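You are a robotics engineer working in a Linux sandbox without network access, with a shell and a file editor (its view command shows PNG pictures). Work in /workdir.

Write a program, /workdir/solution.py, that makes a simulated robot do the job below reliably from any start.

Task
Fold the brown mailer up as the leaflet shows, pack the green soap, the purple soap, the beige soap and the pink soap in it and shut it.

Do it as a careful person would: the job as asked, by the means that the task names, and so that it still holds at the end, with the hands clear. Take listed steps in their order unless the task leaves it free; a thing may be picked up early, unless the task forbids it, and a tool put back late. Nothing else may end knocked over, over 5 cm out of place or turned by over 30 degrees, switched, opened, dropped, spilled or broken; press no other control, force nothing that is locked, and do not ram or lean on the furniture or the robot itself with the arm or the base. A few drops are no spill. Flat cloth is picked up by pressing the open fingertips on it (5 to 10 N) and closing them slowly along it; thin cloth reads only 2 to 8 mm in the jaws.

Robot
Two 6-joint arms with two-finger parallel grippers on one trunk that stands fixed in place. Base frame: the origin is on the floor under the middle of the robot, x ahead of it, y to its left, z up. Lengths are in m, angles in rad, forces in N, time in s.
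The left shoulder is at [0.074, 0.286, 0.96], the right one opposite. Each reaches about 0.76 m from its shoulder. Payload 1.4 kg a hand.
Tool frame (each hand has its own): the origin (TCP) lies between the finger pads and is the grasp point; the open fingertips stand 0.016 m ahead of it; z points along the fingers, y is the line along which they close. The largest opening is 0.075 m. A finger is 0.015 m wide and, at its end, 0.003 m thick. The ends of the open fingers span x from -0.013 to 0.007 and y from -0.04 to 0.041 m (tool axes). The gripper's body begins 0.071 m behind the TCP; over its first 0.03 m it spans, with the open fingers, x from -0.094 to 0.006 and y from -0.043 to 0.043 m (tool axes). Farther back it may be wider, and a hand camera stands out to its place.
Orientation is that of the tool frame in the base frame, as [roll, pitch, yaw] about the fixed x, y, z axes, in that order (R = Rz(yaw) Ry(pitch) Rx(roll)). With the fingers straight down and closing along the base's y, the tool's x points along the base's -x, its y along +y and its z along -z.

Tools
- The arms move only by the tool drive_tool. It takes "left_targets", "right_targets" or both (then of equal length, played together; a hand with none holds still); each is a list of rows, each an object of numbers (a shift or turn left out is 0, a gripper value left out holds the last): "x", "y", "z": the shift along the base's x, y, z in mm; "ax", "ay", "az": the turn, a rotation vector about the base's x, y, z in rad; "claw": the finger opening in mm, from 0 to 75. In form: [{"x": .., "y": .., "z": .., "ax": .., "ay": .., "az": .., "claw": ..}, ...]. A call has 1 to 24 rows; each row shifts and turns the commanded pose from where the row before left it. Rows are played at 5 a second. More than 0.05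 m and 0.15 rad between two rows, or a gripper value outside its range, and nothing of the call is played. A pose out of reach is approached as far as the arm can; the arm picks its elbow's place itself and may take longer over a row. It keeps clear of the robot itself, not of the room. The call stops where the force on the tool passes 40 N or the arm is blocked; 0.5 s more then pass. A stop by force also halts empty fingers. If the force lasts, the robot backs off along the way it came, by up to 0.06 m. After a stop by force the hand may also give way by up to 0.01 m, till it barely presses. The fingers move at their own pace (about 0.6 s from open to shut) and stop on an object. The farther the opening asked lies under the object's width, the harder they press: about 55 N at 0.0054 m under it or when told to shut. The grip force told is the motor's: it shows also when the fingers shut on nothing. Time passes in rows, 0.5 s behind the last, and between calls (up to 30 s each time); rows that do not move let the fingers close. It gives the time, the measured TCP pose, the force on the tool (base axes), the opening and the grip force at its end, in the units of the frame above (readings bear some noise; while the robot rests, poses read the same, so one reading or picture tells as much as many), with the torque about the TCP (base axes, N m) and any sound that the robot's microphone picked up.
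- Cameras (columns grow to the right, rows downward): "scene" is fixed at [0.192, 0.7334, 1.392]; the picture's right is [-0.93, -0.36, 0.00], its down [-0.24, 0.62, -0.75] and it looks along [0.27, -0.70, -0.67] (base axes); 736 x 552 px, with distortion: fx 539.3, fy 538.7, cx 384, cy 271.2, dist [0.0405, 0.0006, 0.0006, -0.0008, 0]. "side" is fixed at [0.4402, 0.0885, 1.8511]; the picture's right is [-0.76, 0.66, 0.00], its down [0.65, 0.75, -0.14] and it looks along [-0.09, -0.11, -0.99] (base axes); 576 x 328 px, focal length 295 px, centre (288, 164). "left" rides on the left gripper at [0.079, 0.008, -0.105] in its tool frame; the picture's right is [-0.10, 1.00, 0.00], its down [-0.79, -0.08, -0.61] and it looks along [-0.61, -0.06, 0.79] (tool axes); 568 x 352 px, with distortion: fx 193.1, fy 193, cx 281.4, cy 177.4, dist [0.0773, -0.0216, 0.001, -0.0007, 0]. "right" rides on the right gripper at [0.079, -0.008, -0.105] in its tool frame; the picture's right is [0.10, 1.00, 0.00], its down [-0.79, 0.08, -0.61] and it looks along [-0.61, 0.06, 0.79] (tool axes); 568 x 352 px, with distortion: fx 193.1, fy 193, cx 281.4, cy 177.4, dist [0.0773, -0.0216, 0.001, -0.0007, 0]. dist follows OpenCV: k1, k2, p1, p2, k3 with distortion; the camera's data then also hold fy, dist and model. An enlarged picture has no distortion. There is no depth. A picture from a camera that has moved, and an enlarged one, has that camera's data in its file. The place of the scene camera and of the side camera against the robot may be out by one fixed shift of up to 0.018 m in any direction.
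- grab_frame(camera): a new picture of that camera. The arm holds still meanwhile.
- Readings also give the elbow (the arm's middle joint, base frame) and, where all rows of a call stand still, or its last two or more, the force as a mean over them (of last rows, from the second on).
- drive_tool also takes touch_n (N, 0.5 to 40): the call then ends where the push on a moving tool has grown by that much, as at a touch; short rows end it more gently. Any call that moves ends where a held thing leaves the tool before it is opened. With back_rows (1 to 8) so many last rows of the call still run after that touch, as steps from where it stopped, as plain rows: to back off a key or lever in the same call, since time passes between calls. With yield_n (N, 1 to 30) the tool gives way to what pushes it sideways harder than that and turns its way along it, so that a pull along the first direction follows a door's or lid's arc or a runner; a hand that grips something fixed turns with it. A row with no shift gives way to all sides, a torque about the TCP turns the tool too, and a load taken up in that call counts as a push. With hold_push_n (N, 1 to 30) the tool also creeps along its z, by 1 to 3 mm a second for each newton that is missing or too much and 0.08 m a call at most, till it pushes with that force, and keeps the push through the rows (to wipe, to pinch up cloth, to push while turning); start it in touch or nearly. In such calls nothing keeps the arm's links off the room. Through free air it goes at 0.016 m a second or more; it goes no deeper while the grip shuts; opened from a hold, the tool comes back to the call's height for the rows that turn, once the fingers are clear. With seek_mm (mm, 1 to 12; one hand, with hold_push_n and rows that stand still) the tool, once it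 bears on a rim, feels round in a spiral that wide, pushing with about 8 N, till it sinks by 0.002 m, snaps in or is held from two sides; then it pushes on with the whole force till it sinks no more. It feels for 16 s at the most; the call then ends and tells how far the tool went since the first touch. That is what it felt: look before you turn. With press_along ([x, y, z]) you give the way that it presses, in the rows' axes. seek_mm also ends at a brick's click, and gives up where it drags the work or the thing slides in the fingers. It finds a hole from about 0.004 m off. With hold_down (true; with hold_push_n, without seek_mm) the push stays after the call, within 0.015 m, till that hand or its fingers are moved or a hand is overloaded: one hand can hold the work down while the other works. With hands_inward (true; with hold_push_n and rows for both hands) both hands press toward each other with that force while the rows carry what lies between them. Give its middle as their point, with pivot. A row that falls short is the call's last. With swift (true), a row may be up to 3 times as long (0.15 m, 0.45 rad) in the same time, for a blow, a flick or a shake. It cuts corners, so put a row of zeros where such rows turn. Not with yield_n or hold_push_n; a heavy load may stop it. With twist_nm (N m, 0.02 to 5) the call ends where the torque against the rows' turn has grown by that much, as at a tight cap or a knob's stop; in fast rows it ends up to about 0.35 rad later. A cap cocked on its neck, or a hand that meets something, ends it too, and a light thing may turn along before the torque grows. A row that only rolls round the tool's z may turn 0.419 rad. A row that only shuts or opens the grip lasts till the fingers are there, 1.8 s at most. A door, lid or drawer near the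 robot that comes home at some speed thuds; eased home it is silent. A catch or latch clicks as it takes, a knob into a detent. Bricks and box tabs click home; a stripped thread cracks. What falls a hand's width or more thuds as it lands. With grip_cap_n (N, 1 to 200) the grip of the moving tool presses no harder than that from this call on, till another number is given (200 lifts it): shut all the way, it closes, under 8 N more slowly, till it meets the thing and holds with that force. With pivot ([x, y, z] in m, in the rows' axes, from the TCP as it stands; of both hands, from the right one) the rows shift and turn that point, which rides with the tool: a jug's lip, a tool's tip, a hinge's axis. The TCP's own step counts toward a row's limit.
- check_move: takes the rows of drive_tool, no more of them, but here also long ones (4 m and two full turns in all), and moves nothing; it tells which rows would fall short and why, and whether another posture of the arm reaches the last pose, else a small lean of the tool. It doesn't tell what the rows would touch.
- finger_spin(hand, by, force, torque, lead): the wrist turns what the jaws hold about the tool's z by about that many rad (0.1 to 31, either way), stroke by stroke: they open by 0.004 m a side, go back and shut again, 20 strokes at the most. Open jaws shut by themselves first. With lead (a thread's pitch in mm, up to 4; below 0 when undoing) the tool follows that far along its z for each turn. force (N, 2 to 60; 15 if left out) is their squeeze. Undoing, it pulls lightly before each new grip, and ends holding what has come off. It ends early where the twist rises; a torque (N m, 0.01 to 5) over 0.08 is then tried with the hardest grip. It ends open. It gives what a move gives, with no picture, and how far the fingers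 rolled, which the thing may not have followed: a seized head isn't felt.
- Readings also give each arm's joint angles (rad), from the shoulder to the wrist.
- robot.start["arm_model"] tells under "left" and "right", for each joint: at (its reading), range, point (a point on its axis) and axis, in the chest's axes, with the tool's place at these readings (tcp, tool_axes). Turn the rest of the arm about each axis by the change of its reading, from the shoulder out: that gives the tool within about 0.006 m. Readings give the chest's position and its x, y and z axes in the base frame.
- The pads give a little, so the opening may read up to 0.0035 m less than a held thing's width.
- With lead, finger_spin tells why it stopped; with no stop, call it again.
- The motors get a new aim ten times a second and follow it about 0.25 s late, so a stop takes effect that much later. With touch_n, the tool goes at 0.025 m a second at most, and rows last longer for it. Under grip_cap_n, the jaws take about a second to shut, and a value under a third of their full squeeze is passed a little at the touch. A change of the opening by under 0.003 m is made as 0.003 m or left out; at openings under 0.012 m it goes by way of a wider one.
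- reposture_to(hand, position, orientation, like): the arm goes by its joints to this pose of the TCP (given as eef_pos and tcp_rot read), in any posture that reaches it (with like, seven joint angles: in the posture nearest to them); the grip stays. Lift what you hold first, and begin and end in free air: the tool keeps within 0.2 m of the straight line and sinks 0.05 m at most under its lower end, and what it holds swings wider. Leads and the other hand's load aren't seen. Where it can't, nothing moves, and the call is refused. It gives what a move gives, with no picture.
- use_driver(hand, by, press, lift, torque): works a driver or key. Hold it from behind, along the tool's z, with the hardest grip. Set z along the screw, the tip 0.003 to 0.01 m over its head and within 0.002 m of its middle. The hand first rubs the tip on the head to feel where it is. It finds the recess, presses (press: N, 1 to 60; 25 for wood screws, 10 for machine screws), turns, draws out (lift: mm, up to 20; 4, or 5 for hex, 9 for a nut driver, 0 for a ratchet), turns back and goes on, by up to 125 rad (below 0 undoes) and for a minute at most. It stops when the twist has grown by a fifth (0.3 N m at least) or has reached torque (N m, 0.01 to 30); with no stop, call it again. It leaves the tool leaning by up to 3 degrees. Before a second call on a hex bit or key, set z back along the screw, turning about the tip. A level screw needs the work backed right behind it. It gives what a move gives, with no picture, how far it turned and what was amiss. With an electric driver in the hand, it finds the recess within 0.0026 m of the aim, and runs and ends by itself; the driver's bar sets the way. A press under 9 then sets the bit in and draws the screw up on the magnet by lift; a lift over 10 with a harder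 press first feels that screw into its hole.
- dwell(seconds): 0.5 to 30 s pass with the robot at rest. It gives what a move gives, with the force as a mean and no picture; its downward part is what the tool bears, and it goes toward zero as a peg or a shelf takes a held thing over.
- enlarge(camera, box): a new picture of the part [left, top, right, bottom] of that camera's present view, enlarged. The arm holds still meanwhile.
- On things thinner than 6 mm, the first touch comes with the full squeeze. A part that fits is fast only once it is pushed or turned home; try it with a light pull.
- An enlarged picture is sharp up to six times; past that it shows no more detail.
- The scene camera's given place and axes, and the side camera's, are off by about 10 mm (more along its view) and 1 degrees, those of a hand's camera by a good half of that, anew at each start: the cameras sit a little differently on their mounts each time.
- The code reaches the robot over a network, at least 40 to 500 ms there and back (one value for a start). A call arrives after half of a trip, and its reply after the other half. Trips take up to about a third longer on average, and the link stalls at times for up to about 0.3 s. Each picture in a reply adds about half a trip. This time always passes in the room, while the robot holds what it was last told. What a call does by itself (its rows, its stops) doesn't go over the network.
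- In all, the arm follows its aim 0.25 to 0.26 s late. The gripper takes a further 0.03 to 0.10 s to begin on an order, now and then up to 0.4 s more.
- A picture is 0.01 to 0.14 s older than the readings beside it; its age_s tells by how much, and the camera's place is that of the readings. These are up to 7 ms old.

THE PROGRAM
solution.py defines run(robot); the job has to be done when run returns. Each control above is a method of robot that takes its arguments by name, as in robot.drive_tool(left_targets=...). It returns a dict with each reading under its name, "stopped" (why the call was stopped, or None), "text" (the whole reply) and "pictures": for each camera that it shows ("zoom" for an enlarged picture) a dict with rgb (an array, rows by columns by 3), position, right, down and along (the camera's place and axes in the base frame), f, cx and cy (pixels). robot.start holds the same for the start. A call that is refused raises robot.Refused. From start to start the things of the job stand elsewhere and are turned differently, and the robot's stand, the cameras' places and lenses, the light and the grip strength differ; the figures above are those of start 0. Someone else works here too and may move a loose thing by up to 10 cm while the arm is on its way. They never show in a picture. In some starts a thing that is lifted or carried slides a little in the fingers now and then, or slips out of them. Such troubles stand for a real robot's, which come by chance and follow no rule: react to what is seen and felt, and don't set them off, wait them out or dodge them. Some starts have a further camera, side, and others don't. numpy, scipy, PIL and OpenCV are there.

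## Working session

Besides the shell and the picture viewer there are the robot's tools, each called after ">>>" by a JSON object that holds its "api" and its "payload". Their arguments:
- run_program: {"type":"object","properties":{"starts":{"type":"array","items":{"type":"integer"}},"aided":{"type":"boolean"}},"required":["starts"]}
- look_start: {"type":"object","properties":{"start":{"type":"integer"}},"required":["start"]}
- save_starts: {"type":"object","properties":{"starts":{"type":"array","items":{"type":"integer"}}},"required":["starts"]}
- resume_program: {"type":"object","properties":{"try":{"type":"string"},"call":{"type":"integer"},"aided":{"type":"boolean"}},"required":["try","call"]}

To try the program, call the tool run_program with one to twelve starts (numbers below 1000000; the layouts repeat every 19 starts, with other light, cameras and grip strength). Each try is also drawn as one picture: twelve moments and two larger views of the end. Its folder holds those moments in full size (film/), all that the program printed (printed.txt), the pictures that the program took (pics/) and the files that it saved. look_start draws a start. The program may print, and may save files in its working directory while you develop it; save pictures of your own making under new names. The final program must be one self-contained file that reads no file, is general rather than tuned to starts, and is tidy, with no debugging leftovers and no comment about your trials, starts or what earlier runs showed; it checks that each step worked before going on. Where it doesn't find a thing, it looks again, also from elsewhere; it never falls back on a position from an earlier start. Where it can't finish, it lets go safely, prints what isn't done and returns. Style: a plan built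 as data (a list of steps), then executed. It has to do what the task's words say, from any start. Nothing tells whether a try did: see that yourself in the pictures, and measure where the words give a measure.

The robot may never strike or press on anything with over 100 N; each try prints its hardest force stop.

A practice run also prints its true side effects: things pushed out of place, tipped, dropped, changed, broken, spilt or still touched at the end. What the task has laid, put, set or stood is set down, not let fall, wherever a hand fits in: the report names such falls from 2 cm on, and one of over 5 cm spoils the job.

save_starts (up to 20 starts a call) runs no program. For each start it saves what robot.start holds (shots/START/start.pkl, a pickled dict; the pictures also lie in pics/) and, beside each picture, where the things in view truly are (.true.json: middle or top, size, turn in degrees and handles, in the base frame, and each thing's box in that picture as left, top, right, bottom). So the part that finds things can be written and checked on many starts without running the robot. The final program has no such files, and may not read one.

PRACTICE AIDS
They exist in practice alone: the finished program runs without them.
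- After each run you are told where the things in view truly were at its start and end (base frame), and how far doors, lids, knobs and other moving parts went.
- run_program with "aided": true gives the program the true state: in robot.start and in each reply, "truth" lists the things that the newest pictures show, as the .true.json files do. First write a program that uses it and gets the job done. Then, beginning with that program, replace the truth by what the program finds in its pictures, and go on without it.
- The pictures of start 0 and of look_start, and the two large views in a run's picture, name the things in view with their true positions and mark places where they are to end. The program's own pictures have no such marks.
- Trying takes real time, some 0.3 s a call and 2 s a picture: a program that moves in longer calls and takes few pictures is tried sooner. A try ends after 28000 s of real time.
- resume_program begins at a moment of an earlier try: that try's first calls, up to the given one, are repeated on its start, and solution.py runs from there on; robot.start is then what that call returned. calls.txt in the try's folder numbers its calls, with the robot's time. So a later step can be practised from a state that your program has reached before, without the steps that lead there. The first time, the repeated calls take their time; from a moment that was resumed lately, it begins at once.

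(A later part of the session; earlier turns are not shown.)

```bash
cd /workdir && cat dev/skills.py
```

```text
# ---------------------------------------------------------------- folding

CREASE_STIFFNESS = BLANK.hinged * [1.0 if "wing" in name else 1.6 for name in BLANK.names]


def set_by(rest, angle, seconds=0):
    """Where creases come to rest once they have been bent to the angle; they keep more of it when held there for some seconds."""
    return np.maximum(rest, np.interp(seconds, (0, 8, 30), (0.57, 0.65, 0.7)) * (angle - 10 * DEG))


def moments(rest, folds):
    return CREASE_STIFFNESS * (folds - set_by(rest, folds))


class Spot:
    """A place on a panel's rim (mm, in the flat drawing), to be pushed from behind or, with way -1, from in front.
    The fingers reach past it by a share of its height, up to a depth, and bear on it at least so squarely."""

    def __init__(self, x, y, depth=11, share=0.5, square=0.45, way=1):
        self.point, self.depth = np.array([x, y, 0]) * MM, depth * MM
        self.share, self.square, self.way = share, square, way
        nearest = np.argmin(norm(BLANK.points - self.point) + BLANK.at_root)
        self.panel, self.out = BLANK.owner[nearest], BLANK.normals[nearest]
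        outward = BLANK.outward[self.panel]
        self.length = (self.point - BLANK.crease[self.panel]) @ outward
        self.root = frame(axes(EZ, np.cross(EZ, outward)), self.point - self.length * outward)

    def rim(self, frames):
        """The spot's place, the way out of the panel there, and the way in which it is pushed."""
        T = frames[self.panel]
        return apply(T, self.point), T[:3, :3] @ self.out, self.way * T[:3, 2]

    def height(self, frames):
        return self.rim(frames)[0][2] - TABLE

    def low(self, frames):
        """Whether the fingers have to come in along the table."""
        return self.height(frames) < 0.02

    def reach(self, frames):
        return min(self.depth, max(11 * MM, self.share * self.height(frames)))

    def lever(self, frames, crease):
        """How the place where the fingers bear moves with a crease that carries it."""
        hinges, ways = BLANK.hinges(frames)
        edge, out, _ = self.rim(frames)
        return np.cross(ways[crease], edge - 0.7 * self.reach(frames) * out - hinges[crease])

    def push(self, frames, crease, moment):
        """The force that bends a crease that carries the spot with this moment."""
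        normal = self.rim(frames)[2]
        return normal * moment / max(self.lever(frames, crease) @ normal, 0.02)

    def touched(self, frames, turns):
        """Tool poses in which the shut fingers reach past the rim and touch the panel, how squarely they bear,
        and how much they do so with their side instead of their end."""
        edge, out, normal = self.rim(frames)
        along, ahead = np.cross(out, normal), turns[..., 2]
        flat = unit(ahead - (ahead @ along)[..., None] * along)
        on_face = (flat @ normal > 0)[..., None]
        side, depth = np.where(on_face, normal, np.cross(flat, along)), self.reach(frames)
        pose = touching(turns, edge - normal * HALF_CARD + depth * np.where(on_face, -out, flat), side, depth)
        sunk = np.maximum(TABLE - apply(pose, TIP_MIDDLE)[..., 2] + finger_reach(turns, -EZ, depth), 0)
        square = unit(side + ~on_face * finger_slope(turns, side)[..., None] * flat) @ normal
        return shifted(pose, sunk[..., None] * EZ), square, finger_slope(turns, normal)


class Grip:
    """Where the fingertips lie on a panel that is held by its faces (mm, in the flat drawing), how they point, and how wide they come."""

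    def __init__(self, x, y, inward, lean, opening=GRIP_OPENING):
        self.tips, self.inward, self.lean, self.opening = np.array([x, y, 0]) * MM, unit([*inward, 0]), lean, opening
        self.panel = BLANK.panel_at(self.tips)
        self.creases = np.nonzero(BLANK.carries[:, self.panel])[0]


RIMS = {"front wall": [Spot(x, -108.3, 19) for x in (25, -25, 56, -56)], "right back ear": [Spot(136, 77)], "left back ear": [Spot(-136, 77)]}
FRONT_GRIPS = [Grip(x, -85, (0, 1), 54, 24 * MM) for x in (30, -30, 55, -55)]
EAR_GRIPS = {side: [Grip(s * x, y, (-s, -0.8), 33) for x, y in ((112, 85), (112, 89), (108, 90))] for side, s in SIDES.items()}
BOTH_EARS = EAR_GRIPS["left"] + EAR_GRIPS["right"]
BASE_PRESSES = [(0, 10), (-40, 10), (40, 10), (-40, 25), (40, 25)]
FLAP_GRIPS = [Grip(x, 238, (0, -1), 60) for x in (0, 40, -40)]
FLAP_TIPS = [Grip(x, 245, (0, -1), 66) for x in (0, 25, -25)]
SIDE_PARTS = {side: [BLANK.index[f"{side} {name}"] for name in ("outer wall", "wall top", "inner wall", "front ear", "back ear")]
              for side in SIDES}
ROLLED = np.array([89.5, 83.5, 96.2, 89.5, 89.5]) * DEG
LYING_RIM, LIFTED_RIM, LIFT = 13 * MM, 25 * MM, 50 * MM
PRIED, FRONT_EAR_IN = 14.6, 72
SKID, SKID_WAY = np.array([-5, 0, 16]) * MM, unit([-0.92, 0, -1])
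SKID_TURNS = np.array([rot(EZ * way) @ rot(EX * 47 * DEG) @ axes(-EZ, EY) for way in np.arange(-48, 49, 8) * DEG])

IRON_TURNS = np.array([rot(EZ * way) @ rot(EX * roll) @ axes(-EZ, -EX) for way in np.arange(-40, 41, 8) * DEG for roll in np.arange(-24, 25, 8) * DEG])

# The push outward and upward (N), then the x and z of the fingers' lower edge (mm), and the hand's lean outward (degrees).
IRON = np.array([(-1.5, 0, 86, 82, 44), (-1.5, -0.5, 65, 76, 44), (-1.5, -1.5, 54, 66, 44), (-1.5, -4, 54, 52, 44)])
IRON_PRESSES = np.array([(-3, -12), (-4, -17), (-5, -21)])
# The push outward and upward (N), then the inner finger's x and z and the opening (mm), and the hand's lean outward (degrees).
ROLL = np.array([(-1.5, 0, 90, 66, 48, 40), (-2.5, 0, 55, 69, 45, 40), (-2, -1, 56, 50, 36, 20), (-1, -2, 56, 34, 36, 0), (-1, -2, 60, 24, 31, 0),
                 (0, -3, 66, 9, 24, 0), (0, 0, 80, 18, 8, 0)])
# The lid's and the flap's angle (degrees), then the lower finger's y and z (mm); the opening (mm), and the push along y and z (N).
TUCK = np.array([(0, 0, 35, 0, 0), (50, 90, 35, 1.5, -1), (52, 112, 35, 2.5, -1), (60, 112, 35, 2.5, -1), (70, 109, 35, 2.5, -1.5)])
SHUT = np.array([(-64, 52, 44, 1, -1.5), (-67, 36, 50, 0, -2), (-67, 18, 50, 0, -8)])


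class Folder(Bench):
    """The jobs by which the hands work the card."""

    def angle(self, name):
        return self.tracker.folds[BLANK.index[name]] / DEG

    def folded(self, angles):
        """The present folds, with the base down and these creases at other angles (degrees)."""
        folds = np.r_[0, self.tracker.folds[1:]]
        for name, angle in angles.items():
            folds[BLANK.index[name]] = angle * DEG
        return folds

    def expect(self, folds, creases, slid=3 * MM):
        """These creases were worked, and should now stand as in folds."""
        self.tracker.doubt(slid, np.nonzero(self.tracker.folds > 10 * DEG)[0], DEG)
        self.tracker.doubt(0, creases)
        self.tracker.folds[:] = np.where(self.tracker.locked, self.tracker.folds, folds)

    def land(self, arm):
        """Bear lightly on what lies under the fingertips; gives how much higher it lies than was thought."""
        self.move(arm, arm.aim, -6 * EZ)
        return min(max(arm.miss()[2], -3 * MM), 4 * MM)

    def pinching(self, spot, tilt):
        """One finger stands on the spot's rim, the other one behind its crease, and the hand leans back about that one."""
        rest, heel = self.tracker.folds[spot.panel], 67 * MM - spot.length
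        foot, tilts = np.array([0, heel, HALF_CARD]), np.r_[-2, np.linspace(-2, tilt, 5)] * DEG
        across = np.arcsin(np.sin(rest) + heel / spot.length * np.sin(tilts))
        widths = heel * np.cos(tilts) + spot.length * np.cos(across) + np.where(np.arange(6), -MM, 7 * MM)

        def course(turns):
            poses = [about(foot + 2 * MM * EY, -EX, tilt) @ touching(turns, foot - EY * width / 2, -EZ) for tilt, width in zip(tilts, widths)]
            above = shifted(poses[0], EZ * (0.015 + spot.length * np.sin(rest)))
            return self.tracker.box() @ spot.root @ np.array([above, *poses]), tilt / 6 - 4 * turns[..., 2, 2] - 10
        scene = without(self.mailer_cloud()[BLANK.skin_owner != spot.panel], apply(self.tracker.box() @ spot.root, foot), 0.07)
        return Stroke(course, straddling(EY, -EZ, 35), [scene] * 7, [widths[0], *widths], (tilts + across)[-1], 20)

    def pinch(self, name):
        """Pry a flat panel up so far that a finger fits under it."""
        def perform(work):
            self.arrive(work)
            arm, poses, widths = work.arm, work.poses(), work.stroke.openings
            self.move(arm, poses[1], pace=0.008)
            poses = shifted(poses, self.land(arm) * EZ)
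            self.move(arm, poses[2], -9 * EZ, claws=widths[2] - 5 * MM, grip_cap_n=9)
            self.set_claw(arm, arm.claw)
            push = 1.5 * unit((poses[-1] - poses[2])[:3, 3] * [1, 1, 0]) - 20 * EZ
            self.move(arm, poses[2], push)
            self.set_claw(arm, widths[2] - 14 * MM, grip_cap_n=7)
            self.move(arm, poses[2:], push, pace=0.0035)
            self.probe(arm, 'up')
            self.move(arm, poses[-2:1:-1], -7 * EZ, claws=widths[0])
            self.leave(arm, poses[0])
            self.expect(set_by(self.tracker.folds, self.folded({name: work.stroke.about / DEG})), [BLANK.index[name]], 5 * MM)
        if self.angle(name) < PRIED:
            return Job([self.pinching(spot, tilt) for spot in RIMS[name] for tilt in (34, 40)], perform, [BLANK.index[name]])

    def gripped(self, grip, states, turns):
        local = frame(turns, grip.tips - turns @ TIP)
        return [self.tracker.frames(folds)[grip.panel] @ local for folds in states]

    def gripping(self, grip, states, press, merit=0, alone=True):
        """The stroke that takes a panel by its faces and follows it through these folds. It gives other standing panels a wide berth."""
        def course(turns):
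            poses = self.gripped(grip, states, turns)
            return [backed(poses[0], GRIP_LEAVE), *poses], merit + turns[..., 2] @ grip.inward
        scenes = [self.mailer_cloud(), *(self.mailer_cloud(folds)[BLANK.skin_owner != grip.panel] for folds in states)]
        standing, tips = scenes[1][scenes[1][:, 2] > TABLE + 0.04], apply(self.tracker.frames()[grip.panel], grip.tips)
        scenes[1] = np.vstack([scenes[1], standing + 5 * MM * (unit((tips - standing) * [1, 1, 0]) + EZ)])
        openings = [grip.opening] * 2 + [4 * MM] * (len(states) - 1)
        turns = straddling(EZ, grip.inward, grip.lean, 3)
        return Stroke(course, turns, scenes, openings, (grip, states[-1]), press, len(states) * (alone and len(states) > 1))

    def grip(self, grips, press=HOLDING_PUSH):
        """Hold the mailer down by a panel's faces."""
        states = [self.tracker.folds.copy()] + [self.folded({})] * bool(self.tracker.folds[BASE])

        def perform(work):
            self.grasp(work)
            self.move(work.arm, work.poses()[len(states)], -press * EZ)
            self.tracker.pin([BASE], 0)
        return Job([self.gripping(grip, states, press) for grip in grips], perform, grips[0].creases)

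    def twist(self, grips, name, angles, press, hold=None, setting=8, **others):
        """Bend a crease to the greatest of the angles that can be had, by a grip on a panel that it carries, and keep it there.
        Other creases between it and the base may be bent along with it."""
        def perform(work):
            self.grasp(work)
            arm, (grip, planned), before = work.arm, work.stroke.about, self.tracker.folds.copy()
            bent = self.folded({**others, name: planned[creases[-1]] / DEG})
            poses = self.gripped(grip, np.linspace(before, bent, 11), work.turn)
            self.expect(bent, grip.creases, 5 * MM)
            self.tracker.pin([BASE], 0)
            for k, share in enumerate((0.5, 0.8, 1, 1, 1, 1)):
                self.strive(arm, poses[min(2 * k + 1, 10):2 * k + 3], -share * press * EZ)
            arm.bent = creases, set_by(before, bent, setting)[creases]
            self.probe(arm, 'twisted')
            self.call("dwell", seconds=setting)
        creases = [BLANK.index[each] for each in (*others, name)]
        strokes = [self.gripping(grip, np.linspace(self.tracker.folds, self.folded({**others, name: angle}), 3), press, (angle - max(angles)) / 12, not hold)
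                   for angle in angles for grip in grips]
        return Job(strokes, perform, np.concatenate([grip.creases for grip in grips]), hold)

    def pressing(self, x, y, press):
        """The stroke that stands the open fingertips on the flat card, to both sides of the place x, y (mm)."""
        place = np.array([x * MM, y * MM, HALF_CARD])

        def course(turns):
            pose = self.tracker.box() @ touching(turns, place, -EZ)
            feet = np.abs(place) + np.abs(turns[..., 1]) * WATCH_OPENING / 2
            return [shifted(backed(pose, 0.012), 0.012 * EZ), pose], np.where((feet[..., 0] < 0.08) & (feet[..., 1] < 0.1), -turns[..., 2, 2], -9)
        turns = np.vstack([straddling(rot(EZ * way) @ EX, -EZ, 45, 15) for way in np.arange(0, 180, 15) * DEG])
        cloud = self.mailer_cloud()
        return Stroke(course, turns, [cloud[cloud[:, 2] > TABLE + 4 * MM]] * 2, [WATCH_OPENING] * 2, None, press)

    def press(self, places, press=HOLDING_PUSH):
        """Hold the flat card down with the fingertips."""
        def perform(work):
            self.arrive(work)
            self.move(work.arm, work.poses()[1], pace=0.008)
            self.move(work.arm, shifted(work.arm.aim, self.land(work.arm) * EZ), -press * EZ)
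        return Job([self.pressing(x, y, press) for x, y in places], perform)

    def pushing(self, spot, states, merit=0):
        """The stroke that pushes a panel at the spot through these folds."""
        low = spot.low(self.tracker.frames())

        def course(turns):
            turns = self.tracker.box()[:3, :3] @ turns
            poses, square, sidelong = zip(*(spot.touched(self.tracker.frames(folds), turns) for folds in states))
            _, out, normal = spot.rim(self.tracker.frames(states[0]))
            back = 0.025 * unit(out * [1, 1, 0]) + 0.02 * EZ if low else -0.014 * normal - (0.008 + spot.depth / 2) * turns[..., 2]
            return [shifted(poses[0], back), *poses], merit + 2 - 3 * np.mean(sidelong, 0) - 9 * (np.min(square, 0) < spot.square)
        scenes = [without(self.mailer_cloud(folds), spot.rim(self.tracker.frames(folds))[0], spot.depth + 0.009) for folds in states]
        return Stroke(course, TURNS, scenes[:1] + scenes, [0] * (len(scenes) + 1), spot)

    def push(self, work, crease, states, rest, again=0):
        """Lead the pushing hand through these folds, and to the last one again while it falls short;
        tells whether it neither slipped off the panel nor stuck."""
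        spot = work.stroke.about
        for k, folds in enumerate([*states, *[states[-1]] * again], 1):
            frames = self.tracker.frames(folds)
            pose, normal = spot.touched(frames, self.tracker.box()[:3, :3] @ work.turn)[0], spot.rim(frames)[2]
            miss = self.strive(work.arm, pose, spot.push(frames, crease, moments(rest, folds)[crease]), MOST_LEAD)
< truncated lines 252-295 >
...leave(arm, self.pushing(spot, [rest]).course(work.turn)[0][0])
        carried = np.nonzero(BLANK.carries[crease])[0]
        return Job([self.pushing(spot, keys, -0.2 * k) for k, spot in enumerate(spots)], perform, carried, hold)

    def side_job(self, side, stroking, perform):
        """Work on a side wall, while the other hand keeps the back wall up or the mailer down."""
        def strokes():
            cloud = self.mailer_cloud(self.folded({"back wall": 90}))
            return [stroking(side, y * MM, cloud, cloud[~np.isin(BLANK.skin_owner, SIDE_PARTS[side])]) for y in (-8, 7, 22)]

        def begin(work):
            if not stands:
                self.make_out([work.arm])
                if leeway(work.arm.solve(work.poses())).min() < 0.025:
                    work = self.best(work.arm, strokes(), self.body(self.other(work.arm)))
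                if not work or self.angle("back wall") < 79:
                    raise Trouble("the mailer has slid away under the hand")
            self.arrive(work)
            perform(work, self.tracker.box()[:3, 0] * SIDES[side])
        stands = self.angle("back wall") > 80
        hold = self.grip(FRONT_GRIPS) if stands else self.twist(EAR_GRIPS[OTHER[side]], "back wall", [90], 10, setting=1)
        return Job(strokes(), begin, SIDE_PARTS[side] + [FRONT, BACK], hold)

    def ironing(self, side, y, first, later):
        """The stroke that pushes a side wall up and over, and bears down on its top with the sloping side of the shut fingers."""
        slopes = np.linspace(self.tracker.folds[SIDE_PARTS[side][0]], 80 * DEG, 3)
        rise = np.column_stack([(0, -0.5, -1), np.zeros(3), 96 + 92 * np.cos(slopes), 92 * np.sin(slopes) - 6, (25, 35, 44)])
        path = np.vstack([rise[0] + (0, 0, 32, 12, 0), rise[0] + (0, 0, 16, 0, 0), rise[1:], IRON])

        def course(turns):
            merit, turns = 40 * y - np.abs(turns[..., 1, 2]) - np.abs(turns[..., 0, 1]), rot(EZ * np.pi * (side == "left")) @ turns
            leant = [turns @ rot(EY * lean * DEG) for lean in path[:, 4]]
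            return [self.tracker.box() @ frame(R, (SIDES[side] * x, y, z) - R @ SKID) for R, (x, z) in zip(leant, path[:, 2:4] * MM)], merit
        return Stroke(course, IRON_TURNS, [first] + [later] * (len(path) - 1), [0] * len(path), path[:, :2], -IRON_PRESSES[-1, 1])

    def iron(self, side):
        """Crease the narrow top of a side wall; otherwise the bend may all go to the crease next to it, and the tabs don't reach down."""
        def perform(work, outward):
            arm, poses, before, ironed = work.arm, work.poses(), self.folded({}), self.folded({})
            ironed[SIDE_PARTS[side][:3]] = np.array([90, 100, 30]) * DEG
            self.expect(set_by(before, ironed, 15), SIDE_PARTS[side])
            for pose, push in zip(poses[1:], work.stroke.about[1:] @ [outward, EZ]):
                self.strive(arm, pose, push, 12 * MM)
                self.probe(arm, f'iron {self.other(arm).gave() / MM}')
            for press in IRON_PRESSES @ [outward, EZ]:
                self.play(arm, arm.orders([shifted(poses[-1], self.other(arm).gave())], [press]), 0)
                self.probe(arm, f'press {press}')
            self.call("dwell", seconds=15)
            self.probe(arm, 'ironed')
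            self.move(arm, arm.pose(), -2 * (outward + EZ))
            self.leave(arm, [shifted(arm.aim, 0.03 * outward + 0.012 * EZ), shifted(poses[1], 0.03 * EZ)])
        return self.side_job(side, self.ironing, perform)

    def rolling(self, side, y, first, later):
        """The stroke that pushes a side wall up with one finger, rolls its inner wall over with the other, and squeezes the two together."""
        outer = self.tracker.folds[SIDE_PARTS[side][0]]
        start = np.array([0, 0, 95 + 52 * np.cos(outer), 20 + 52 * np.sin(outer), 50, 40])
        path = np.vstack([start + (0, 0, 7, 25, 0, 0), start, ROLL])

        def course(turns):
            fingers = path[:, 2:4] @ [SIDES[side] * EX, EZ] * MM + y * EY
            return [self.tracker.box() @ about(finger, SIDES[side] * EY, lean * DEG) @ touching(turns, finger + SIDES[side] * EX * opening * MM / 2, -EZ)
                    for finger, (opening, lean) in zip(fingers, path[:, 4:])], 16 * y - turns[..., 2, 2]
        return Stroke(course, straddling(EX, -EZ, 45), [first] + [later] * (len(path) - 1), list(path[:, 4] * MM), path[:, :2])

    def roll(self, side):
        """Roll a side wall in over its ears."""
        def perform(work, outward):
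            arm, poses, openings, rolled = work.arm, work.poses(), work.stroke.openings, self.folded({})
            rolled[SIDE_PARTS[side]] = ROLLED
            sprung = set_by(self.folded({}), rolled, 8)
            self.expect(sprung, SIDE_PARTS[side])
            self.heard.clear()
            for pose, push, opening in list(zip(poses, work.stroke.about @ [outward, EZ], openings))[1:-1]:
                self.strive(arm, pose, push, 12 * MM, claws=opening, grip_cap_n=CARD_GRIP)
                self.probe(arm, f'roll {self.other(arm).gave() / MM}')
            squeezed = shifted(poses[-1], self.other(arm).gave())
            self.move(arm, squeezed, pace=0.008, claws=openings[-1])
            self.set_claw(arm, 3 * MM)
            self.probe(arm, 'squeezed')
            self.squeezed = side if 5 * MM < arm.opening < 10 * MM else None
            self.move(arm, squeezed, 3 * outward - 2 * EZ)
            self.set_claw(arm, 16 * MM)
            self.probe(arm, 'eased')
            self.move(arm, shifted(squeezed, 4 * MM * outward - 8 * MM * EZ), 4 * (outward - EZ))
            self.probe(arm, 'dragged')
            self.move(arm, shifted(squeezed, -2 * MM * outward), claws=0.024)
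            self.leave(arm, backed(arm.aim, 0.06))
            self.clicks[side] += self.heard.count("click")
            self.tracker.rivals = [sprung]
            self.expect(rolled, SIDE_PARTS[side])
            if self.other(arm).bent:
                self.make_out([arm])
                if self.angle(f"{side} outer wall") > 80:
                    self.other(arm).bent = None
        return self.side_job(side, self.rolling, perform)

    def seat(self, side):
        """Bear down on a wall that has been squeezed and stays up, till its tabs are home."""
        def course(turns):
            pose = self.tracker.box() @ touching(turns, np.array([SIDES[side] * 82, 0, 56]) * MM, -EZ)
            return [shifted(pose, 0.02 * EZ), pose], -turns[..., 2, 2] - 3 * np.abs(turns[..., 0, 2])

        def perform(work):
            self.arrive(work)
            self.heard.clear()
            self.move(work.arm, work.poses()[1], pace=0.006, settle=2)
            for press in (10, 18, 26):
                if self.clicks[side] + self.heard.count("click") < 2:
                    self.move(work.arm, work.arm.aim, -press * EZ)
                    self.probe(work.arm, f'seat {press}')
            self.leave(work.arm, work.poses()[::-1])
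            self.clicks[side] += self.heard.count("click")
            self.squeezed = None
        if self.squeezed == side and self.angle(f"{side} outer wall") > 80:
            turns = np.vstack([rot(EX * lean * DEG) @ straddling(EY, -EZ, 8, 8) for lean in range(-45, 46, 9)])
            scenes = [self.mailer_cloud(), self.mailer_cloud()[~np.isin(BLANK.skin_owner, SIDE_PARTS[side])]]
            return Job([Stroke(course, turns, scenes, [0, 0], press=20)], perform, SIDE_PARTS[side])

    def skidding(self, spot, states, beyond):
        """The stroke that bears down on the spot with the sloping side of the shut fingers, which reach beyond it."""
        above = self.mailer_cloud()[:, 2].max() - spot.rim(self.tracker.frames(states[0]))[0][2] + 0.015

        def course(turns):
            merit, turns = 3 * turns[..., 1, 2], self.tracker.box()[:3, :3] @ turns
            poses = [frame(turns, spot.rim(self.tracker.frames(folds))[0] - turns @ (SKID + beyond * SKID_WAY)) for folds in states]
            return [shifted(poses[0], above * EZ), *poses], merit
        scenes = [self.mailer_cloud(folds)[~BLANK.carries[LID, BLANK.skin_owner]] for folds in states]
        return Stroke(course, SKID_TURNS, [self.mailer_cloud(), *scenes], [0] * (len(states) + 1), press=10)

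    def skid(self, name, spot, angle, beyond, presses, setting):
        """Fold the named crease by bearing down on the spot, so that the table takes the push."""
        keys = np.linspace(self.tracker.folds, self.folded({name: angle}), len(presses))

        def perform(work):
            self.arrive(work)
            arm, poses, rest = work.arm, work.poses(), set_by(keys[0], keys[-1])
            self.move(arm, shifted(poses[1], 3 * MM * EZ), pace=0.008, settle=2, within=1.5 * MM)
            self.move(arm, poses[1:], np.outer(presses, -EZ), pace=0.008, settle=2, within=2 * MM)
            self.call("dwell", seconds=setting)
            self.probe(arm, f'set miss{arm.miss() / MM}')
            back = self.skidding(spot, np.linspace(rest, keys[-1], 3), beyond).course(work.turn)[0]
            self.leave(arm, [back[2], back[1], shifted(back[1], 0.03 * EZ)])
            self.expect(rest, [LID, FLAP], 5 * MM)
        return Job([self.skidding(spot, keys, beyond)], perform, [LID, FLAP])

    def back_up(self):
        """Stand the fingertips against the back wall, just under the lid's hinge."""
        def perform(work):
            self.arrive(work)
            self.move(work.arm, work.poses()[1], pace=0.006, settle=1)
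        return Job([self.pushing(Spot(0, 108.3, 10), [self.tracker.folds])], perform)

    def tuck(self, _):
        """The lower of the parted fingers pushes the flap in behind the front wall, the upper one takes the lid down."""
        inward, across = unit([0, 1, -1]), unit([0, 1, 1])
        keys = [np.maximum(self.tracker.folds, self.folded({"lid": lid, "tuck flap": flap})) for lid, flap in TUCK[:, :2]]
        tips = [apply(BLANK.frames(np.eye(4), folds)[FLAP], (0, 0.249, -HALF_CARD)) for folds in keys]
        tips = [tips[0] - 0.02 * inward, *tips, *(SHUT[:, :2] * MM @ [EY, EZ])]
        rows = np.vstack([TUCK[:1], TUCK, SHUT])
        openings = rows[:, 2] * MM

        def course(turns):
            poses = [self.tracker.box() @ touching(turns, tip + across * opening / 2, inward) for tip, opening in zip(tips, openings)]
            return poses, 2 * turns[..., 2] @ inward

        def perform(work):
            self.arrive(work)
            arm, holder = work.arm, self.other(work.arm)
            for pose, push, opening in list(zip(work.poses(), rows[:, 3:] @ self.tracker.box()[:3, 1:3].T, openings))[1:]:
                self.move(arm, shifted(pose, holder.gave()), push, pace=0.008, claws=opening)
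                arm.aim = shifted(pose, holder.gave())
                self.settle(arm, 2 * (push[2] > -5), 2 * MM)
                self.probe(arm, f'miss{arm.miss() / MM} holder{holder.gave() / MM}')
            self.call("dwell", seconds=30)
            self.leave(arm, [arm.aim, shifted(arm.aim, 0.06 * EZ)])
            self.expect(self.folded({"lid": 90, "tuck flap": 89}), [LID, FLAP], 5 * MM)
        stroke = Stroke(course, straddling(across, inward, 35), [self.mailer_cloud()] + [NOTHING] * (len(tips) - 1), list(openings))
        return Job([stroke], perform, [LID, FLAP], self.back_up())

    def front_wall(self, name):
        if self.angle(name) >= PRIED:
            return self.bend(name, RIMS[name], 144, self.press(BASE_PRESSES, 16), 20)

    def back_ear(self, name):
        if self.angle(name) >= PRIED:
            return self.bend(name, RIMS[name], 143, self.press([(x, y) for x in (0, -40 * SIDES[name.split()[0]]) for y in (80, 40)]))

    def back_wall(self, name):
        """With one hand the wall is bent so far that the lid won't outweigh the base."""
        return self.twist(BOTH_EARS, name, (83, 92) if self.angle(name) > 12 else (74, 83, 92), 7)

    def held_back_wall(self, name):
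        """While the other hand holds the base down, the wall can be bent in two goes."""
        def going(angles):
            return self.twist(BOTH_EARS, name, angles, 5, self.grip(FRONT_GRIPS))

        def perform(work):
            first.perform(work)
            self.release(work.arm)
            again = going((74, 83, 92))
            if self.angle(name) < 38 and (work := self.best(work.arm, again.strokes, self.body(self.other(work.arm)))):
                again.perform(work)
        first = going([angle for angle in (62, 74, 83, 92) if angle > min(self.angle(name), 42) + 45])
        return first._replace(perform=perform)

    def righting(self):
        """A mailer that has tipped onto its lid is drawn back by its front wall, once the back wall lets it stay."""
        def perform(work):
            self.arrive(work)
            self.move(work.arm, work.poses()[1:], pace=0.005)
            self.leave(work.arm, backed(work.arm.aim, GRIP_LEAVE))
            self.expect(keys[-1], [BASE], 8 * MM)
        keys = np.linspace(self.tracker.folds, self.folded({}), 3)
        if self.angle("back wall") > 28:
            return Job([self.pushing(Spot(x, -108.3, 16, way=-1), keys) for x in (30, -30, 60, -60)], perform, [BASE])

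    def front_ear(self, name):
        return self.bend(name, [Spot(SIDES[name.split()[0]] * 124, -98)], 139, self.grip(FRONT_GRIPS))

    def outer_wall(self, name):
        """A front ear that has been knocked outward would be in the way, and is folded again first."""
        side = name.split()[0]
        if self.angle(f"{side} front ear") < FRONT_EAR_IN and self.angle(name) < 12:
            return self.front_ear(f"{side} front ear")
        return self.bend(name, [Spot(SIDES[side] * 130, -57, 19, 0.7, 0.68)], 88, self.grip(FRONT_GRIPS))

    def upright(self, name):
        """A front wall that sags outward lifts its ears into the way of the side walls; held upright for a while, it sags less."""
        def perform(work):
            job.perform(work)
            work.arm.bent = None
        job = self.twist(FRONT_GRIPS, name, [93], 8, setting=30)
        return job._replace(perform=perform)

    def wing(self, name):
        return self.bend(name, [Spot(SIDES[name.split()[0]] * 120.7, y, 14) for y in (172, 180)], 142, self.grip(FLAP_GRIPS))

    def flap(self, name):
        return self.twist(FLAP_TIPS, name, (100, 106, 112), 4, setting=25, lid=self.angle("lid") - 10)

    def lid(self, name):
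        return self.skid(name, Spot(0, 217.6), 80, 30 * MM, (10, 5, 2, 2, 2), 15)

    def rolled(self, side):
        """Whether the side wall was heard to lock and is seen to stand; from then on it is taken as rigid."""
        if self.clicks[side] >= 2 and self.angle(f"{side} outer wall") > 80:
            rigid = [BASE, FRONT, BACK, *SIDE_PARTS[side]]
            self.tracker.pin(rigid, np.r_[0, 89.5 * DEG, 90 * DEG, ROLLED])
            self.tracker.locked[rigid] = True
        return self.tracker.locked[SIDE_PARTS[side][0]]
```

```bash
cd /workdir && cat dev/body.py dev/table.py dev/fake.py dev/dryall.sh dev/dry.py dev/ed.py; for s in 120 128 131; do echo == $s; cat runs/091_start$s/printed.txt; done
```

```text
# ---------------------------------------------------------------- the room that an arm takes up

GRID_START, GRID_END, CELL = np.array([-140, 0, -250]), np.array([160, 120, 62]), 2
PAD_Z, PAD_THICKNESS = np.array([-48, -12, 19]), np.array([22.5, 7.45, 1.97])
BALL = np.array([[x, y, z] for x in (-1, 0, 1) for y in (-1, 0, 1) for z in (-1, 0, 1) if x or y or z], float)
LINK_RADII = np.repeat([72, 57], [6, 3]) * MM


class Shape:
    """The hand at one opening (mm), as a grid of distances and as points on its skin."""

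    def __init__(self, opening):
        x, y, z = np.ogrid[tuple(slice(a, b, CELL) for a, b in zip(GRID_START, GRID_END))]
        half, deep = opening / 2, (x >= -94) & (x <= 6)
        solid = ((x <= 6) & (x >= -5 - 0.92 * (16 - z)) & (z <= 16) & (z >= -56) & (y >= half - 1)
                 & (y <= half + np.interp(z, PAD_Z, PAD_THICKNESS)))
        solid |= deep & (z >= -80) & (z <= -48) & (y <= half + 33)
        solid |= deep & (z >= -94) & (z <= -70) & (y <= 44)
        solid |= (np.hypot(x + 44, y) <= 30) & (z <= -90) & (z >= -200)
        solid |= (x >= -94) & (x <= 80) & (np.hypot(y, z + 116) <= 18)
        solid |= np.hypot(np.hypot(x - 87, y - 6), z + 120) <= 26
        gap = np.minimum(ndimage.distance_transform_edt(~solid) * CELL, 40) * MM
        wanted = np.clip(np.hypot(np.hypot(x, y - half), z - 16), 20, 80) * 0.1 * MM
        self.gap, self.share = gap.astype(np.float16), (gap / wanted).astype(np.float16)
        self.share[gap >= 40 * MM] = 5
        cells = np.argwhere(solid & ~ndimage.binary_erosion(solid))
        skin = (cells * CELL + GRID_START) * MM
        skin = np.vstack([skin, skin * [1, -1, 1]])
        self.skin = thinned(skin, 10 * MM)
        self.hull = thinned(skin[ConvexHull(skin).vertices], 4 * MM)
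        self.hull_wanted = wanted[tuple(self.cells(self.hull).T)]
        self.behind_tips = self.hull[:, 2] < 0

    @staticmethod
    def cells(points):
        p = points * np.float32(1 / MM / CELL)
        p[..., 1] = np.abs(p[..., 1])
        return np.clip(p + np.float32(0.5 - GRID_START / CELL), 0, (GRID_END - GRID_START) // CELL - 1).astype(np.int16)


@functools.cache
def shape_at(opening):
    return Shape(opening)


def shape(opening):
    return shape_at(4 * round(opening / MM / 4))


def thinned(points, cell):
    return points[np.unique(np.round(points / cell), axis=0, return_index=True)[1]]


def link_balls(hand, q):
    """The middles of balls that cover the arm from its elbow to its wrist."""
    _, p, ways = chain(hand, q)
    elbow, wrist, last = p[..., 2, :], p[..., 3, :], p[..., 4, :]
    along = [elbow + t * (wrist - elbow) for t in np.linspace(0, 1, 6)]
    motor = [wrist + t * (last - wrist) + ahead * ways[..., 4, :] for t, ahead in ((0.3, 0.04), (0.8, 0.06), (1, 0))]
    return np.stack(along + motor, -2)


def trunk_gap(p):
    bar = np.hypot(np.maximum(p[..., 0] - 0.15, 0), np.maximum(p[..., 2] - 0.855, 0))
    column = np.hypot(p[..., 0] - 0.06, np.abs(p[..., 1]) - 0.3) - 0.065
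    return np.minimum(np.minimum(bar, column), p[..., 0] - 0.06)


def clearance(arm, poses, opening, cloud, working=True, floor=TABLE):
    """How clear the arm is of the cloud, the table and the trunk at each pose: in m or, for a working hand,
    as a multiple of a margin that dwindles toward the fingertips."""
    hand = shape(opening)
    grid, wanted, margin = (hand.share, hand.hull_wanted, 8 * MM) if working else (hand.gap, 1, 1)
    hull = apply(poses, hand.hull)
    height = np.where(hand.behind_tips | (not working), hull[..., 2] - floor, 1)
    least = (np.minimum(height, trunk_gap(hull)) / wanted).min(1)
    balls = link_balls(arm.hand, arm.solve(poses))
    links = np.hstack([cKDTree(cloud).query(balls, distance_upper_bound=0.1)[0] - LINK_RADII, trunk_gap(balls[:, -3:]) - 0.038])
    least = np.minimum(least, links.min(1) / margin)
    for i in range(0, len(poses), 64):
        some = poses[i:i + 64]
        middle = some[:, :3, 3].mean(0)
        near = cloud[norm(cloud - middle) < 0.27 + norm(some[:, :3, 3] - middle).max()]
        cells = hand.cells(apply(inv(some).astype(np.float32), near))
        least[i:i + 64] = np.minimum(least[i:i + 64], grid[cells[..., 0], cells[..., 1], cells[..., 2]].min(1, initial=5))
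    return least


def arm_cloud(arm, poses, openings):
    """Points on the arm's skin at these poses."""
    balls = link_balls(arm.hand, arm.solve(poses))[..., None, :] + LINK_RADII[:, None, None] * unit(BALL)
    hands = [apply(pose, shape(opening).skin) for pose, opening in zip(poses, np.broadcast_to(openings, len(poses)))]
    return thinned(np.vstack([*hands, balls.reshape(-1, 3)]), 10 * MM)


def route(arm, goal, opening, things, other):
    """Poses that take the hand to the goal through free air, found on ever denser, lazily checked road maps."""
    def between(a, b):
        return np.linspace(a, b, 2 + int(norm((a - b) * reach) / 0.012))

    def free(qs):
        """Whether each posture is clear; near the way's ends, not much less clear than those will do."""
        allowed = (0.8 * at_ends - MM + 0.08 * norm((qs[:, None] - ends) * reach)).min(1)
        return gaps(qs) >= np.minimum(allowed, margin)

    def gaps(qs):
        at = arm.placed(qs)
        return np.minimum(clearance(arm, at, opening, things, False), 0.7 * clearance(arm, at, opening, other, False, 0))

    def scattered(count):
        shares = np.clip(random.uniform(-1, 2, (count, 1)) + random.normal(0, 0.2, (count, 6)), 0, 1)
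        far = random.uniform(0.1, 1.5, (count, 1))
        poses = arm.placed(ends[0] + shares * (ends[1] - ends[0]) + random.normal(0, 0.12, (count, 6)) * far * (0, 0, 0, 1, 1, 1))
        return shifted(poses, far * (random.normal(0, 0.06, (count, 3)) + 0.07 * EZ - 0.03 * poses[:, :3, 2]))

    reach, random = np.array([0.45, 0.45, 0.4, 0.26, 0.19, 0.11]), np.random.default_rng(0)
    nodes = ends = np.array([arm.solve(arm.aim), arm.solve(goal)])
    at_ends = gaps(ends)
    exits = np.vstack([shifted(backed(arm.placed(ends), back), up * EZ) for back in (0, 0.04, 0.09) for up in (0, 0.05, 0.12) if back or up])
    for count, longest, margin in ((0, 9, 0.022), (200, 9, 0.022), (500, 0.35, 0.02), (900, 0.24, 0.016), (0, 9, 0.012), (1500, 0.18, 0.012)):
        qs = arm.solve(scattered(count) if count else exits)
        qs = qs[leeway(qs) > 0.05]
        nodes = np.vstack([nodes if count else ends, qs[free(qs)]])
        tree = cKDTree(nodes * reach)
        cost = tree.sparse_distance_matrix(tree, longest, output_type="coo_matrix").tocsr()
        cost.data += 0.03
        clear = {}
        for _ in range(max(60, count // 3)):
            far, came = dijkstra(cost, indices=1, return_predecessors=True)
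            if far[0] > 50:
                break
            way = [0]
            while way[-1] != 1:
                way.append(came[way[-1]])
            for a, b in zip(way, way[1:]):
                if (a, b) not in clear:
                    clear[a, b] = clear[b, a] = free(between(nodes[a], nodes[b])).all()
                if not clear[a, b]:
                    cost[a, b] = cost[b, a] = 100
            if all(clear[leg] for leg in zip(way, way[1:])):
                return list(arm.placed(np.vstack([between(nodes[a], nodes[b])[1:] for a, b in zip(way, way[1:])])))
    raise Trouble(f"no free way for the {arm.hand} hand")


# ---------------------------------------------------------------- finding the things on the table

MAP_CELL = 5 * MM
MAP = np.stack(np.meshgrid(np.arange(0.05, 0.95, MAP_CELL), np.arange(-0.6, 0.75, MAP_CELL), [TABLE], indexing="ij"), -1)[:, :, 0]
LEAFLET_REACH, LEAFLET_LEAN = 0.21, 0.45
SOAP = np.array([52, 40, 20]) * MM
SOAP_BAND, ON_TRAY = 28 * MM, TABLE + 14 * MM
WHITE, TRAY_TINT = np.array([-0.37, 0]), np.array([-0.07, 0.12])
SOAP_TINTS = {"green soap": (0.18, 0.38), "purple soap": (-0.25, -0.29), "beige soap": (0.25, 0), "pink soap": (0.37, -0.27)}
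PALEST, PALENESS = "beige soap", (0.45, 0.2)
ANYWHERE, NEARBY = np.array([[16, 16, 0, 0, 0, 900], [8, 8, 3, 0, 0, 100]]) * 1e-3


def box_skin(size, pitch):
    """Points on a box's faces, and the faces' normals there."""
    ticks = [(np.arange(count) + 0.5) / count - 0.5 for count in np.round(size / pitch).astype(int)]
    faces = [(np.stack(np.meshgrid(*ticks[:i], [side / 2], *ticks[i + 1:]), -1).reshape(-1, 3) * size, side * np.eye(3)[i])
             for i in range(3) for side in (1, -1)]
    return np.vstack([points for points, _ in faces]), np.vstack([normal + 0 * points for points, normal in faces])


SOAP_SKIN, SOAP_NORMALS = box_skin(SOAP, 4 * MM)


def from_above(sight, image):
    """A picture as it would lie on the table, and which cells of that map are in view."""
    uv = sight.view.project(MAP.reshape(-1, 3), sight.camera()).reshape(*MAP.shape[:2], 2)
    return sample(image, uv), sample(sight.hidden, uv) < 0.1


def largest(mask):
    """The cells of the convex hull round the mask's largest patch."""
    count, patches, stats, _ = cv2.connectedComponentsWithStats(cv2.morphologyEx(mask.astype(np.uint8), cv2.MORPH_OPEN, np.ones((2, 2))))
    hull = np.zeros(mask.shape, np.uint8)
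    if count > 1:
        cells = np.argwhere(patches == 1 + stats[1:, cv2.CC_STAT_AREA].argmax())
        cv2.fillConvexPoly(hull, cv2.convexHull(np.int32(cells[:, ::-1])), 1)
    return hull > 0


def rim_of(area):
    return thinned(MAP[area & ~ndimage.binary_erosion(area)], 8 * MM)


def best_cover(gain, weights, yaws):
    """The most gain on the map that a shape, told by the weights of points, can cover, and its x, y and yaw there."""
    around = np.stack(np.meshgrid(*[np.arange(-64, 65) * MAP_CELL] * 2, [0], indexing="ij"), -1)[:, :, 0]
    found = []
    for yaw in yaws:
        covered = cv2.filter2D(np.float32(gain), -1, np.float32(weights(around @ rot(EZ * yaw))), borderType=cv2.BORDER_CONSTANT)
        found.append((covered.max(), *MAP.reshape(-1, 3)[covered.argmax(), :2], yaw))
    return max(found)


def find_blank(sight):
    """Where the blank's shape is best filled with card and best framed by something else."""
    def framed(points):
        inside = BLANK.panel_at(points) >= 0
        return 2 * inside - 1.0 * ndimage.binary_dilation(inside, iterations=10)
    card, seen = from_above(sight, sight.card)
    return best_cover((2 * card - 1) * seen, framed, np.arange(-270, 90, 4) * DEG)


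def find_leaflet(sights, edge):
    """Points on the leaning leaflet, from the straight line at which the table turns white."""
    gain = 0
    for light, seen in (from_above(sight, np.log(sight.view.rgb + 8)) for sight in sights):
        rise = (np.roll(light, -1, 0) - np.roll(light, 1, 0)).min(-1)
        gain += np.clip(rise, 0, 0.2) * ndimage.binary_erosion(seen) * (np.abs(MAP[..., 0] - edge - 0.42) < 0.13)
    _, *foot = best_cover(gain, lambda points: (np.abs(points[..., :2]) < (5 * MM, LEAFLET_REACH)).all(-1), np.arange(-36, 37, 2) * DEG)
    along = np.arange(-LEAFLET_REACH - 0.05, LEAFLET_REACH + 0.05, 0.01)
    return apply(on_table(*foot), [(LEAFLET_LEAN * up, y, up) for up in np.arange(0, 0.3, 0.012) for y in along])


def find_tray(sights):
    views = [from_above(sight, coloured(sight, TRAY_TINT)) for sight in sights]
    return largest(np.any([(green > 0.6) & seen for green, seen in views], 0))


def coloured(sight, tint, least=0.37):
    """How far each pixel has at least this share of the tint, which is reckoned from white."""
    way = unit(tint)
    along, aside = np.moveaxis((sight.tints - sight.card_tint - WHITE) @ [[way[0], -way[1]], [way[1], way[0]]], -1, 0)
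    return np.float32(np.clip(0.5 + np.minimum((along / norm(tint) - least) / 0.2, (0.05 + 0.35 * along - np.abs(aside)) / 0.04), 0, 1))


def soap_clues(sight, name):
    """Pairs of pictures: what each pixel speaks for a coloured end of this soap, and for its white band.
    The palest soap loses its colour in a bright light; on the tray it is known by having none of the others' colours."""
    if name == PALEST:
        tray = coloured(sight, TRAY_TINT)
        others = np.max([tray, *(coloured(sight, tint) for each, tint in SOAP_TINTS.items() if each != name)], 0)
        yield (np.where(largest(tray > 0.6), 0.7 - 2 * others, -0.2),) * 2
    for least in PALENESS:
        own = 2 * coloured(sight, SOAP_TINTS[name], least) - 1
        yield own, -0.7 * own


def fit_soap(sight, name, pose, spread):
    """The pose near this one in which the soap's ends and band suit the picture, and how well they do."""
    part = np.digitize(SOAP_SKIN[:, 0], [-SOAP_BAND / 2, SOAP_BAND / 2]) - 1
    for k, clues in enumerate(soap_clues(sight, name)):
        gains = np.float32(np.dstack(clues) * (1 - sight.hidden[..., None]))
        random, best = np.random.default_rng(0), np.zeros(6)
        for scale in (1, 0.6, 0.4, 0.25, 0.15, 0.1, 0.05):
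            tried = best + random.normal(size=(int(100 + 400 * scale), 6)) * spread * scale
            tried[0] = best
            T = np.float32(inv(sight.camera()) @ pose @ frame(rot(tried[:, 3:]), tried[:, :3]))
            points = apply(T, SOAP_SKIN)
            area = np.maximum(-(apply(frame(T[:, :3, :3]), SOAP_NORMALS) * points).sum(-1), 0) / np.maximum(points[..., 2], 0.02) ** 3
            suits = area * np.where(part, *np.moveaxis(sample(gains, sight.view.pixels(points)), -1, 0))
            i = np.argmax(suits.sum(1) / area.sum(1).mean() - 0.01 * ((tried / np.maximum(spread, 1e-9)) ** 2).sum(1))
            best = tried[i]
        one, band, other = np.bincount(part + 1, suits[i]) / np.maximum(np.bincount(part + 1, area[i]), 1e-9)
        if min(one, other) > 0.3 and band > -0.1:
            return nudge(pose, best), one + band + other - 0.25 * k
    return None, 0


def find_soap(sight, name, known, taken):
    """The soap's pose by this picture, or None: where it was known to be, else at a patch of its colour where no other soap is."""
    if known is not None and (pose := fit_soap(sight, name, known, NEARBY)[0]) is not None:
        return pose
    patches = coloured(sight, SOAP_TINTS[name], 0.3) * (1 - sight.hidden) > 0.7
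    _, _, stats, middles = cv2.connectedComponentsWithStats(np.uint8(patches))
    places = sight.view.on_level(middles, ON_TRAY, sight.camera())
    areas = stats[:, cv2.CC_STAT_AREA] * (norm(places - sight.camera()[:3, 3]) / sight.view.focal[0]) ** 2
    seeds = np.nonzero((areas > 1e-4) & (areas < 6e-3) & (norm(places - sight.camera()[:3, 3]) < 0.5))[0]
    found = [fit_soap(sight, name, frame(p=places[i]), ANYWHERE) for i in seeds[np.argsort(np.abs(np.log(areas[seeds] / 1e-3)))][:6]]
    found = [(pose, fit) for pose, fit in found if pose is not None and norm(taken - pose[:3, 3]).min() > 0.03]
    return max(found, key=lambda each: each[1], default=(None, 0))[0]
# offline dry run: perfect arms, folds follow the first guess
import sys,os,time; sys.path.insert(0,'/workdir/dev'); os.environ.setdefault('MODS','kin cam blank body arm track table bench skills place pack plan')
from lib import *
import copy,json,traceback
np.set_printoptions(precision=1)
def truth(s):
    t={}
    for f in glob.glob(f'/workdir/shots/{s}/**/*.true.json',recursive=True): t.update({x['name']:x for x in json.load(open(f))['things']})
    return t
class R:
    class Refused(Exception): pass
class Fake(Packer):
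    quiet=False; robot=R; log=''
    def play(self,arm,orders,claws,**o):
        arm.order=orders[-1]; arm.claw=float(np.clip(np.ravel(claws)[-1],0,0.075)); arm.opening=max(arm.claw,0.0017)+0.007*(o.get('grip_cap_n')==SOAP_GRIP or bool(arm.load))+0.004*(abs(arm.claw-0.003)<1e-6)
        q=arm.solve(arm.aim); arm.q=q-arm.give(q,arm.order); arm.reading=chain(arm.hand,arm.q)[0]
        self.rows=getattr(self,'rows',0)+len(orders)+5; self.heard=['click']*2
    def call(self,*a,**k): return {}
    def probe(self,*a): pass
    note=probe
    def look(self,arm): return self.sight(arm)
    def sight(self,arm):
        class S: hidden=np.zeros(1)
        return S
    def note_soaps(self,sight,name):
        if self.soaps[name] is None:
            for n in SOAP_TINTS: self.soaps[n]=frame(rot(EZ*self.true[n]['yaw']*DEG),self.true[n]['centre'])
        if np.all(np.abs(apply(inv(self.tracker.box()),self.soaps[name][:3,3])[:2])<(0.055,0.04)): self.packed.add(name)
    def expect(self,folds,creases,slid=0):
        folds=folds.copy(); wings=[]
        for c in creases:
            if c in [LID] and self.tracker.folds[c]+0.1<folds[c]<80*DEG: folds[c]*=1.15
            if c==BACK and self.tracker.folds[c]+0.1<folds[c]<60*DEG: folds[c]-=5*DEG
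        super().expect(folds,creases,slid)
    def do(self,way):
        c=way.work; nm=way.job.perform.__qualname__.split('.')[1]; self.log+=nm[0].upper() if c.arm.hand=='left' else nm[0]
        super().do(way)
        if 'carry' in way.job.perform.__qualname__: self.log+='(%d,%d,%d)'%tuple(np.round(self.tracker.place*[100,100,1/DEG]))
        if self.tracker.folds[FRONT]>70*DEG: self.tracker.folds[FRONT]=max(self.tracker.folds[FRONT],85*DEG)
import lib; lib.fit_soap=lambda sight,name,pose,spread:(pose,1)
def fake(run,step,start=None):
    s=pickle.load(open(sorted(glob.glob(f'/workdir/runs/{run}'+('*' if start is None else f'_start{start}')))[0]+f'/state{step:02d}.pkl','rb'))
    b=Fake.__new__(Fake); b.heard=[]; b.arms={h:Arm.__new__(Arm) for h in HANDS}; b.tracker=Tracker.__new__(Tracker); b.tracker.arms=b.arms
    for h,a in b.arms.items():
        a.bent=a.load=a.lead=a.anchor=None; a.__dict__.update({k:v for k,v in s['arms'][h].items() if k!='holds'})
        if a.load: a.load=Load(*a.load)
    b.tracker.locked=np.zeros(17,bool); b.tracker.rivals=[]; b.tracker.update=lambda *a: True; b.tracker.__dict__.update(s['tracker']); b.tracker.adopt(b.tracker.state)
    b.caution=1; b.shaken=False; b.lifted=set(); b.squeezed=None; b.swung=set(); b.tried={h:[] for h in HANDS}; b.fixed,b.tray,b.soaps,b.packed,b.clicks,b.edge=NOTHING,None,dict.fromkeys(SOAP_TINTS),set(),dict.fromkeys(SIDES,0),0.2; b.__dict__.update(s['bench'])
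    b.true=truth((start if start is not None else 11)%19); return b
def layout(s):
    b=fake('055',6); t=b.true=truth(s); m=t['brown mailer']; b.tracker.locked[:]=False; b.tracker.folds[:]=0; b.tracker.place[:]=*m['centre'][:2],m['yaw']*DEG
    so=[t[n] for n in SOAP_TINTS]; mid=np.mean([s['centre'] for s in so],0); yaw=np.angle(np.mean([np.exp(1j*s['yaw']*DEG) for s in so]))
    b.tray=(np.abs((MAP-mid)@rot(EZ*yaw))[...,:2]<(0.088,0.083)).all(-1); c=b.mailer_cloud(); b.edge=c[:,0].min()
    leaf=pickle.load(open('/workdir/dev/leaflets.pkl','rb'))[s]
    b.fixed=np.vstack([leaf,rim_of(b.tray)+0.008*EZ])
    for h,a in b.arms.items(): a.aim=frame(axes(-EZ,-EX),(0.4,0.2*SIDE_OF[h],1.0)); b.play(a,[a.solve(a.aim)],0.07)
    return b
def once(act):
    def f(b):
        if b.stuck: raise Trouble('again')
        try: act(b)
        except OutOfReach: b.stuck=1; raise
    return f
Fake.stuck=0
def dry(b,first=1,last=99):
    import io,contextlib
    for k,step in list(enumerate(PLAN))[first:last]:
        b.log=''; t0=time.time(); o=io.StringIO()
        with contextlib.redirect_stdout(o): ok=carry_out(b,step._replace(act=once(step.act)))
        tr=set(l.split(': ')[-1] for l in o.getvalue().splitlines() if 'slid' not in l)
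        print(f'{k}'+b.log+(f' ({time.time()-t0:.0f}s)' if time.time()-t0>20 else '')+(f' !{tr}' if tr else ''),end=' ',flush=True)
        if not ok: print('FAILED',step.what,b.tracker.place*[100,100,1/DEG]); return False
    print('ok'); return True
def why(b,strokes,other=None):
    for st in strokes:
        poses,merit=st.course(st.turns); poses=np.array(poses); ok=np.nonzero(merit>-5)[0]
        if len(ok)>600: ok=ok[np.argsort(-merit[ok])[:600]]
        poses=poses[:,ok]; o=f'{getattr(st.about,"point",getattr(st.about,"tips",np.zeros(3)))[:2]/MM} n{len(ok)}'
        for arm in b.arms.values():
            free=leeway(arm.solve(poses)).min(0)>0.07
            tr=np.min([trunk_gap(apply(chain(arm.hand,arm.strained(arm.solve(p),st.press*(k>0)))[0],shape(o).hull)).min(1) for k,(p,o) in enumerate(zip(poses,st.openings))],0)>TRUNK_ROOM
            cl=np.array([clearance(arm,at,op,np.vstack([sc,b.things]+([] if other is None else [other]))) for at,op,sc in zip(poses,st.openings,st.scenes)])
            m=free&tr
            o+=f' | {arm.hand[0]} reach{free.sum()} +trunk{m.sum()} clear{(cl.min(0)>=1).sum()} best{cl.min(0).max():.1f} both{(m&(cl.min(0)>=1)).sum()}'+(f' {cl[:,m][:,cl[:,m].min(0).argmax()]}' if m.any() else '')
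        print(o)
#!/bin/bash
cd /workdir; export OMP_NUM_THREADS=1 OPENBLAS_NUM_THREADS=1; rm -f /tmp/dry_*.txt
echo "$@" | tr ' ' '\n' | xargs -P2 -I{} sh -c 'timeout 900 python3 dev/dry.py {} > /tmp/dry_{}.txt 2>&1'
for s in "$@"; do cat /tmp/dry_$s.txt; done
exec(open('/workdir/dev/fake.py').read())
for s in map(int,sys.argv[1:]):
    print(f'L{s}: ',end=''); dry(layout(s))
def sub(f,*pairs):
    f='/workdir/dev/'+f; s=open(f).read()
    for a,b in zip(pairs[::2],pairs[1::2]):
        assert a in s,(f,a)
        s=s.replace(a,b)
    open(f,'w').write(s)
def between(f,a,b,new):
    f='/workdir/dev/'+f; s=open(f).read(); i=s.index(a); j=s.index(b,i+1) if b else len(s)
    open(f,'w').write(s[:i]+new+s[j:])
== 120
raising a panel to hold the blank by: stopped in row 3 (right hand): the force on the tool passed its limit at 40 N (the readings are from after the stop); the commanded pose is now the measured one
raising a panel to hold the blank by: stopped in row 3 (right hand): the force on the tool passed its limit at 45 N (the readings are from after the stop); the commanded pose is now the measured one
packing the beige soap: the beige soap isn't where it was
packing the beige soap: the beige soap is nowhere to be seen
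packing the beige soap: the beige soap isn't where it was
packing the beige soap: the beige soap is nowhere to be seen
packing the beige soap: the beige soap isn't where it was
Not done: packing the beige soap, packing the pink soap, folding the right wing, folding the left wing, folding the tuck flap, folding the lid
== 128
folding the left wing: no free way for the right hand
folding the left wing: no free way for the right hand
folding the left wing: no free way for the right hand
folding the left wing: no free way for the right hand
folding the left wing: no free way for the right hand
Not done: folding the left wing, folding the tuck flap, folding the lid
== 131
creasing the top of the right wall: the mailer has slid away under the hand
folding the lid: no hand can move the mailer
folding the lid: no hand can move the mailer
folding the lid: no hand can move the mailer
folding the lid: no hand can move the mailer
folding the lid: no hand can move the mailer
Not done: folding the lid
```

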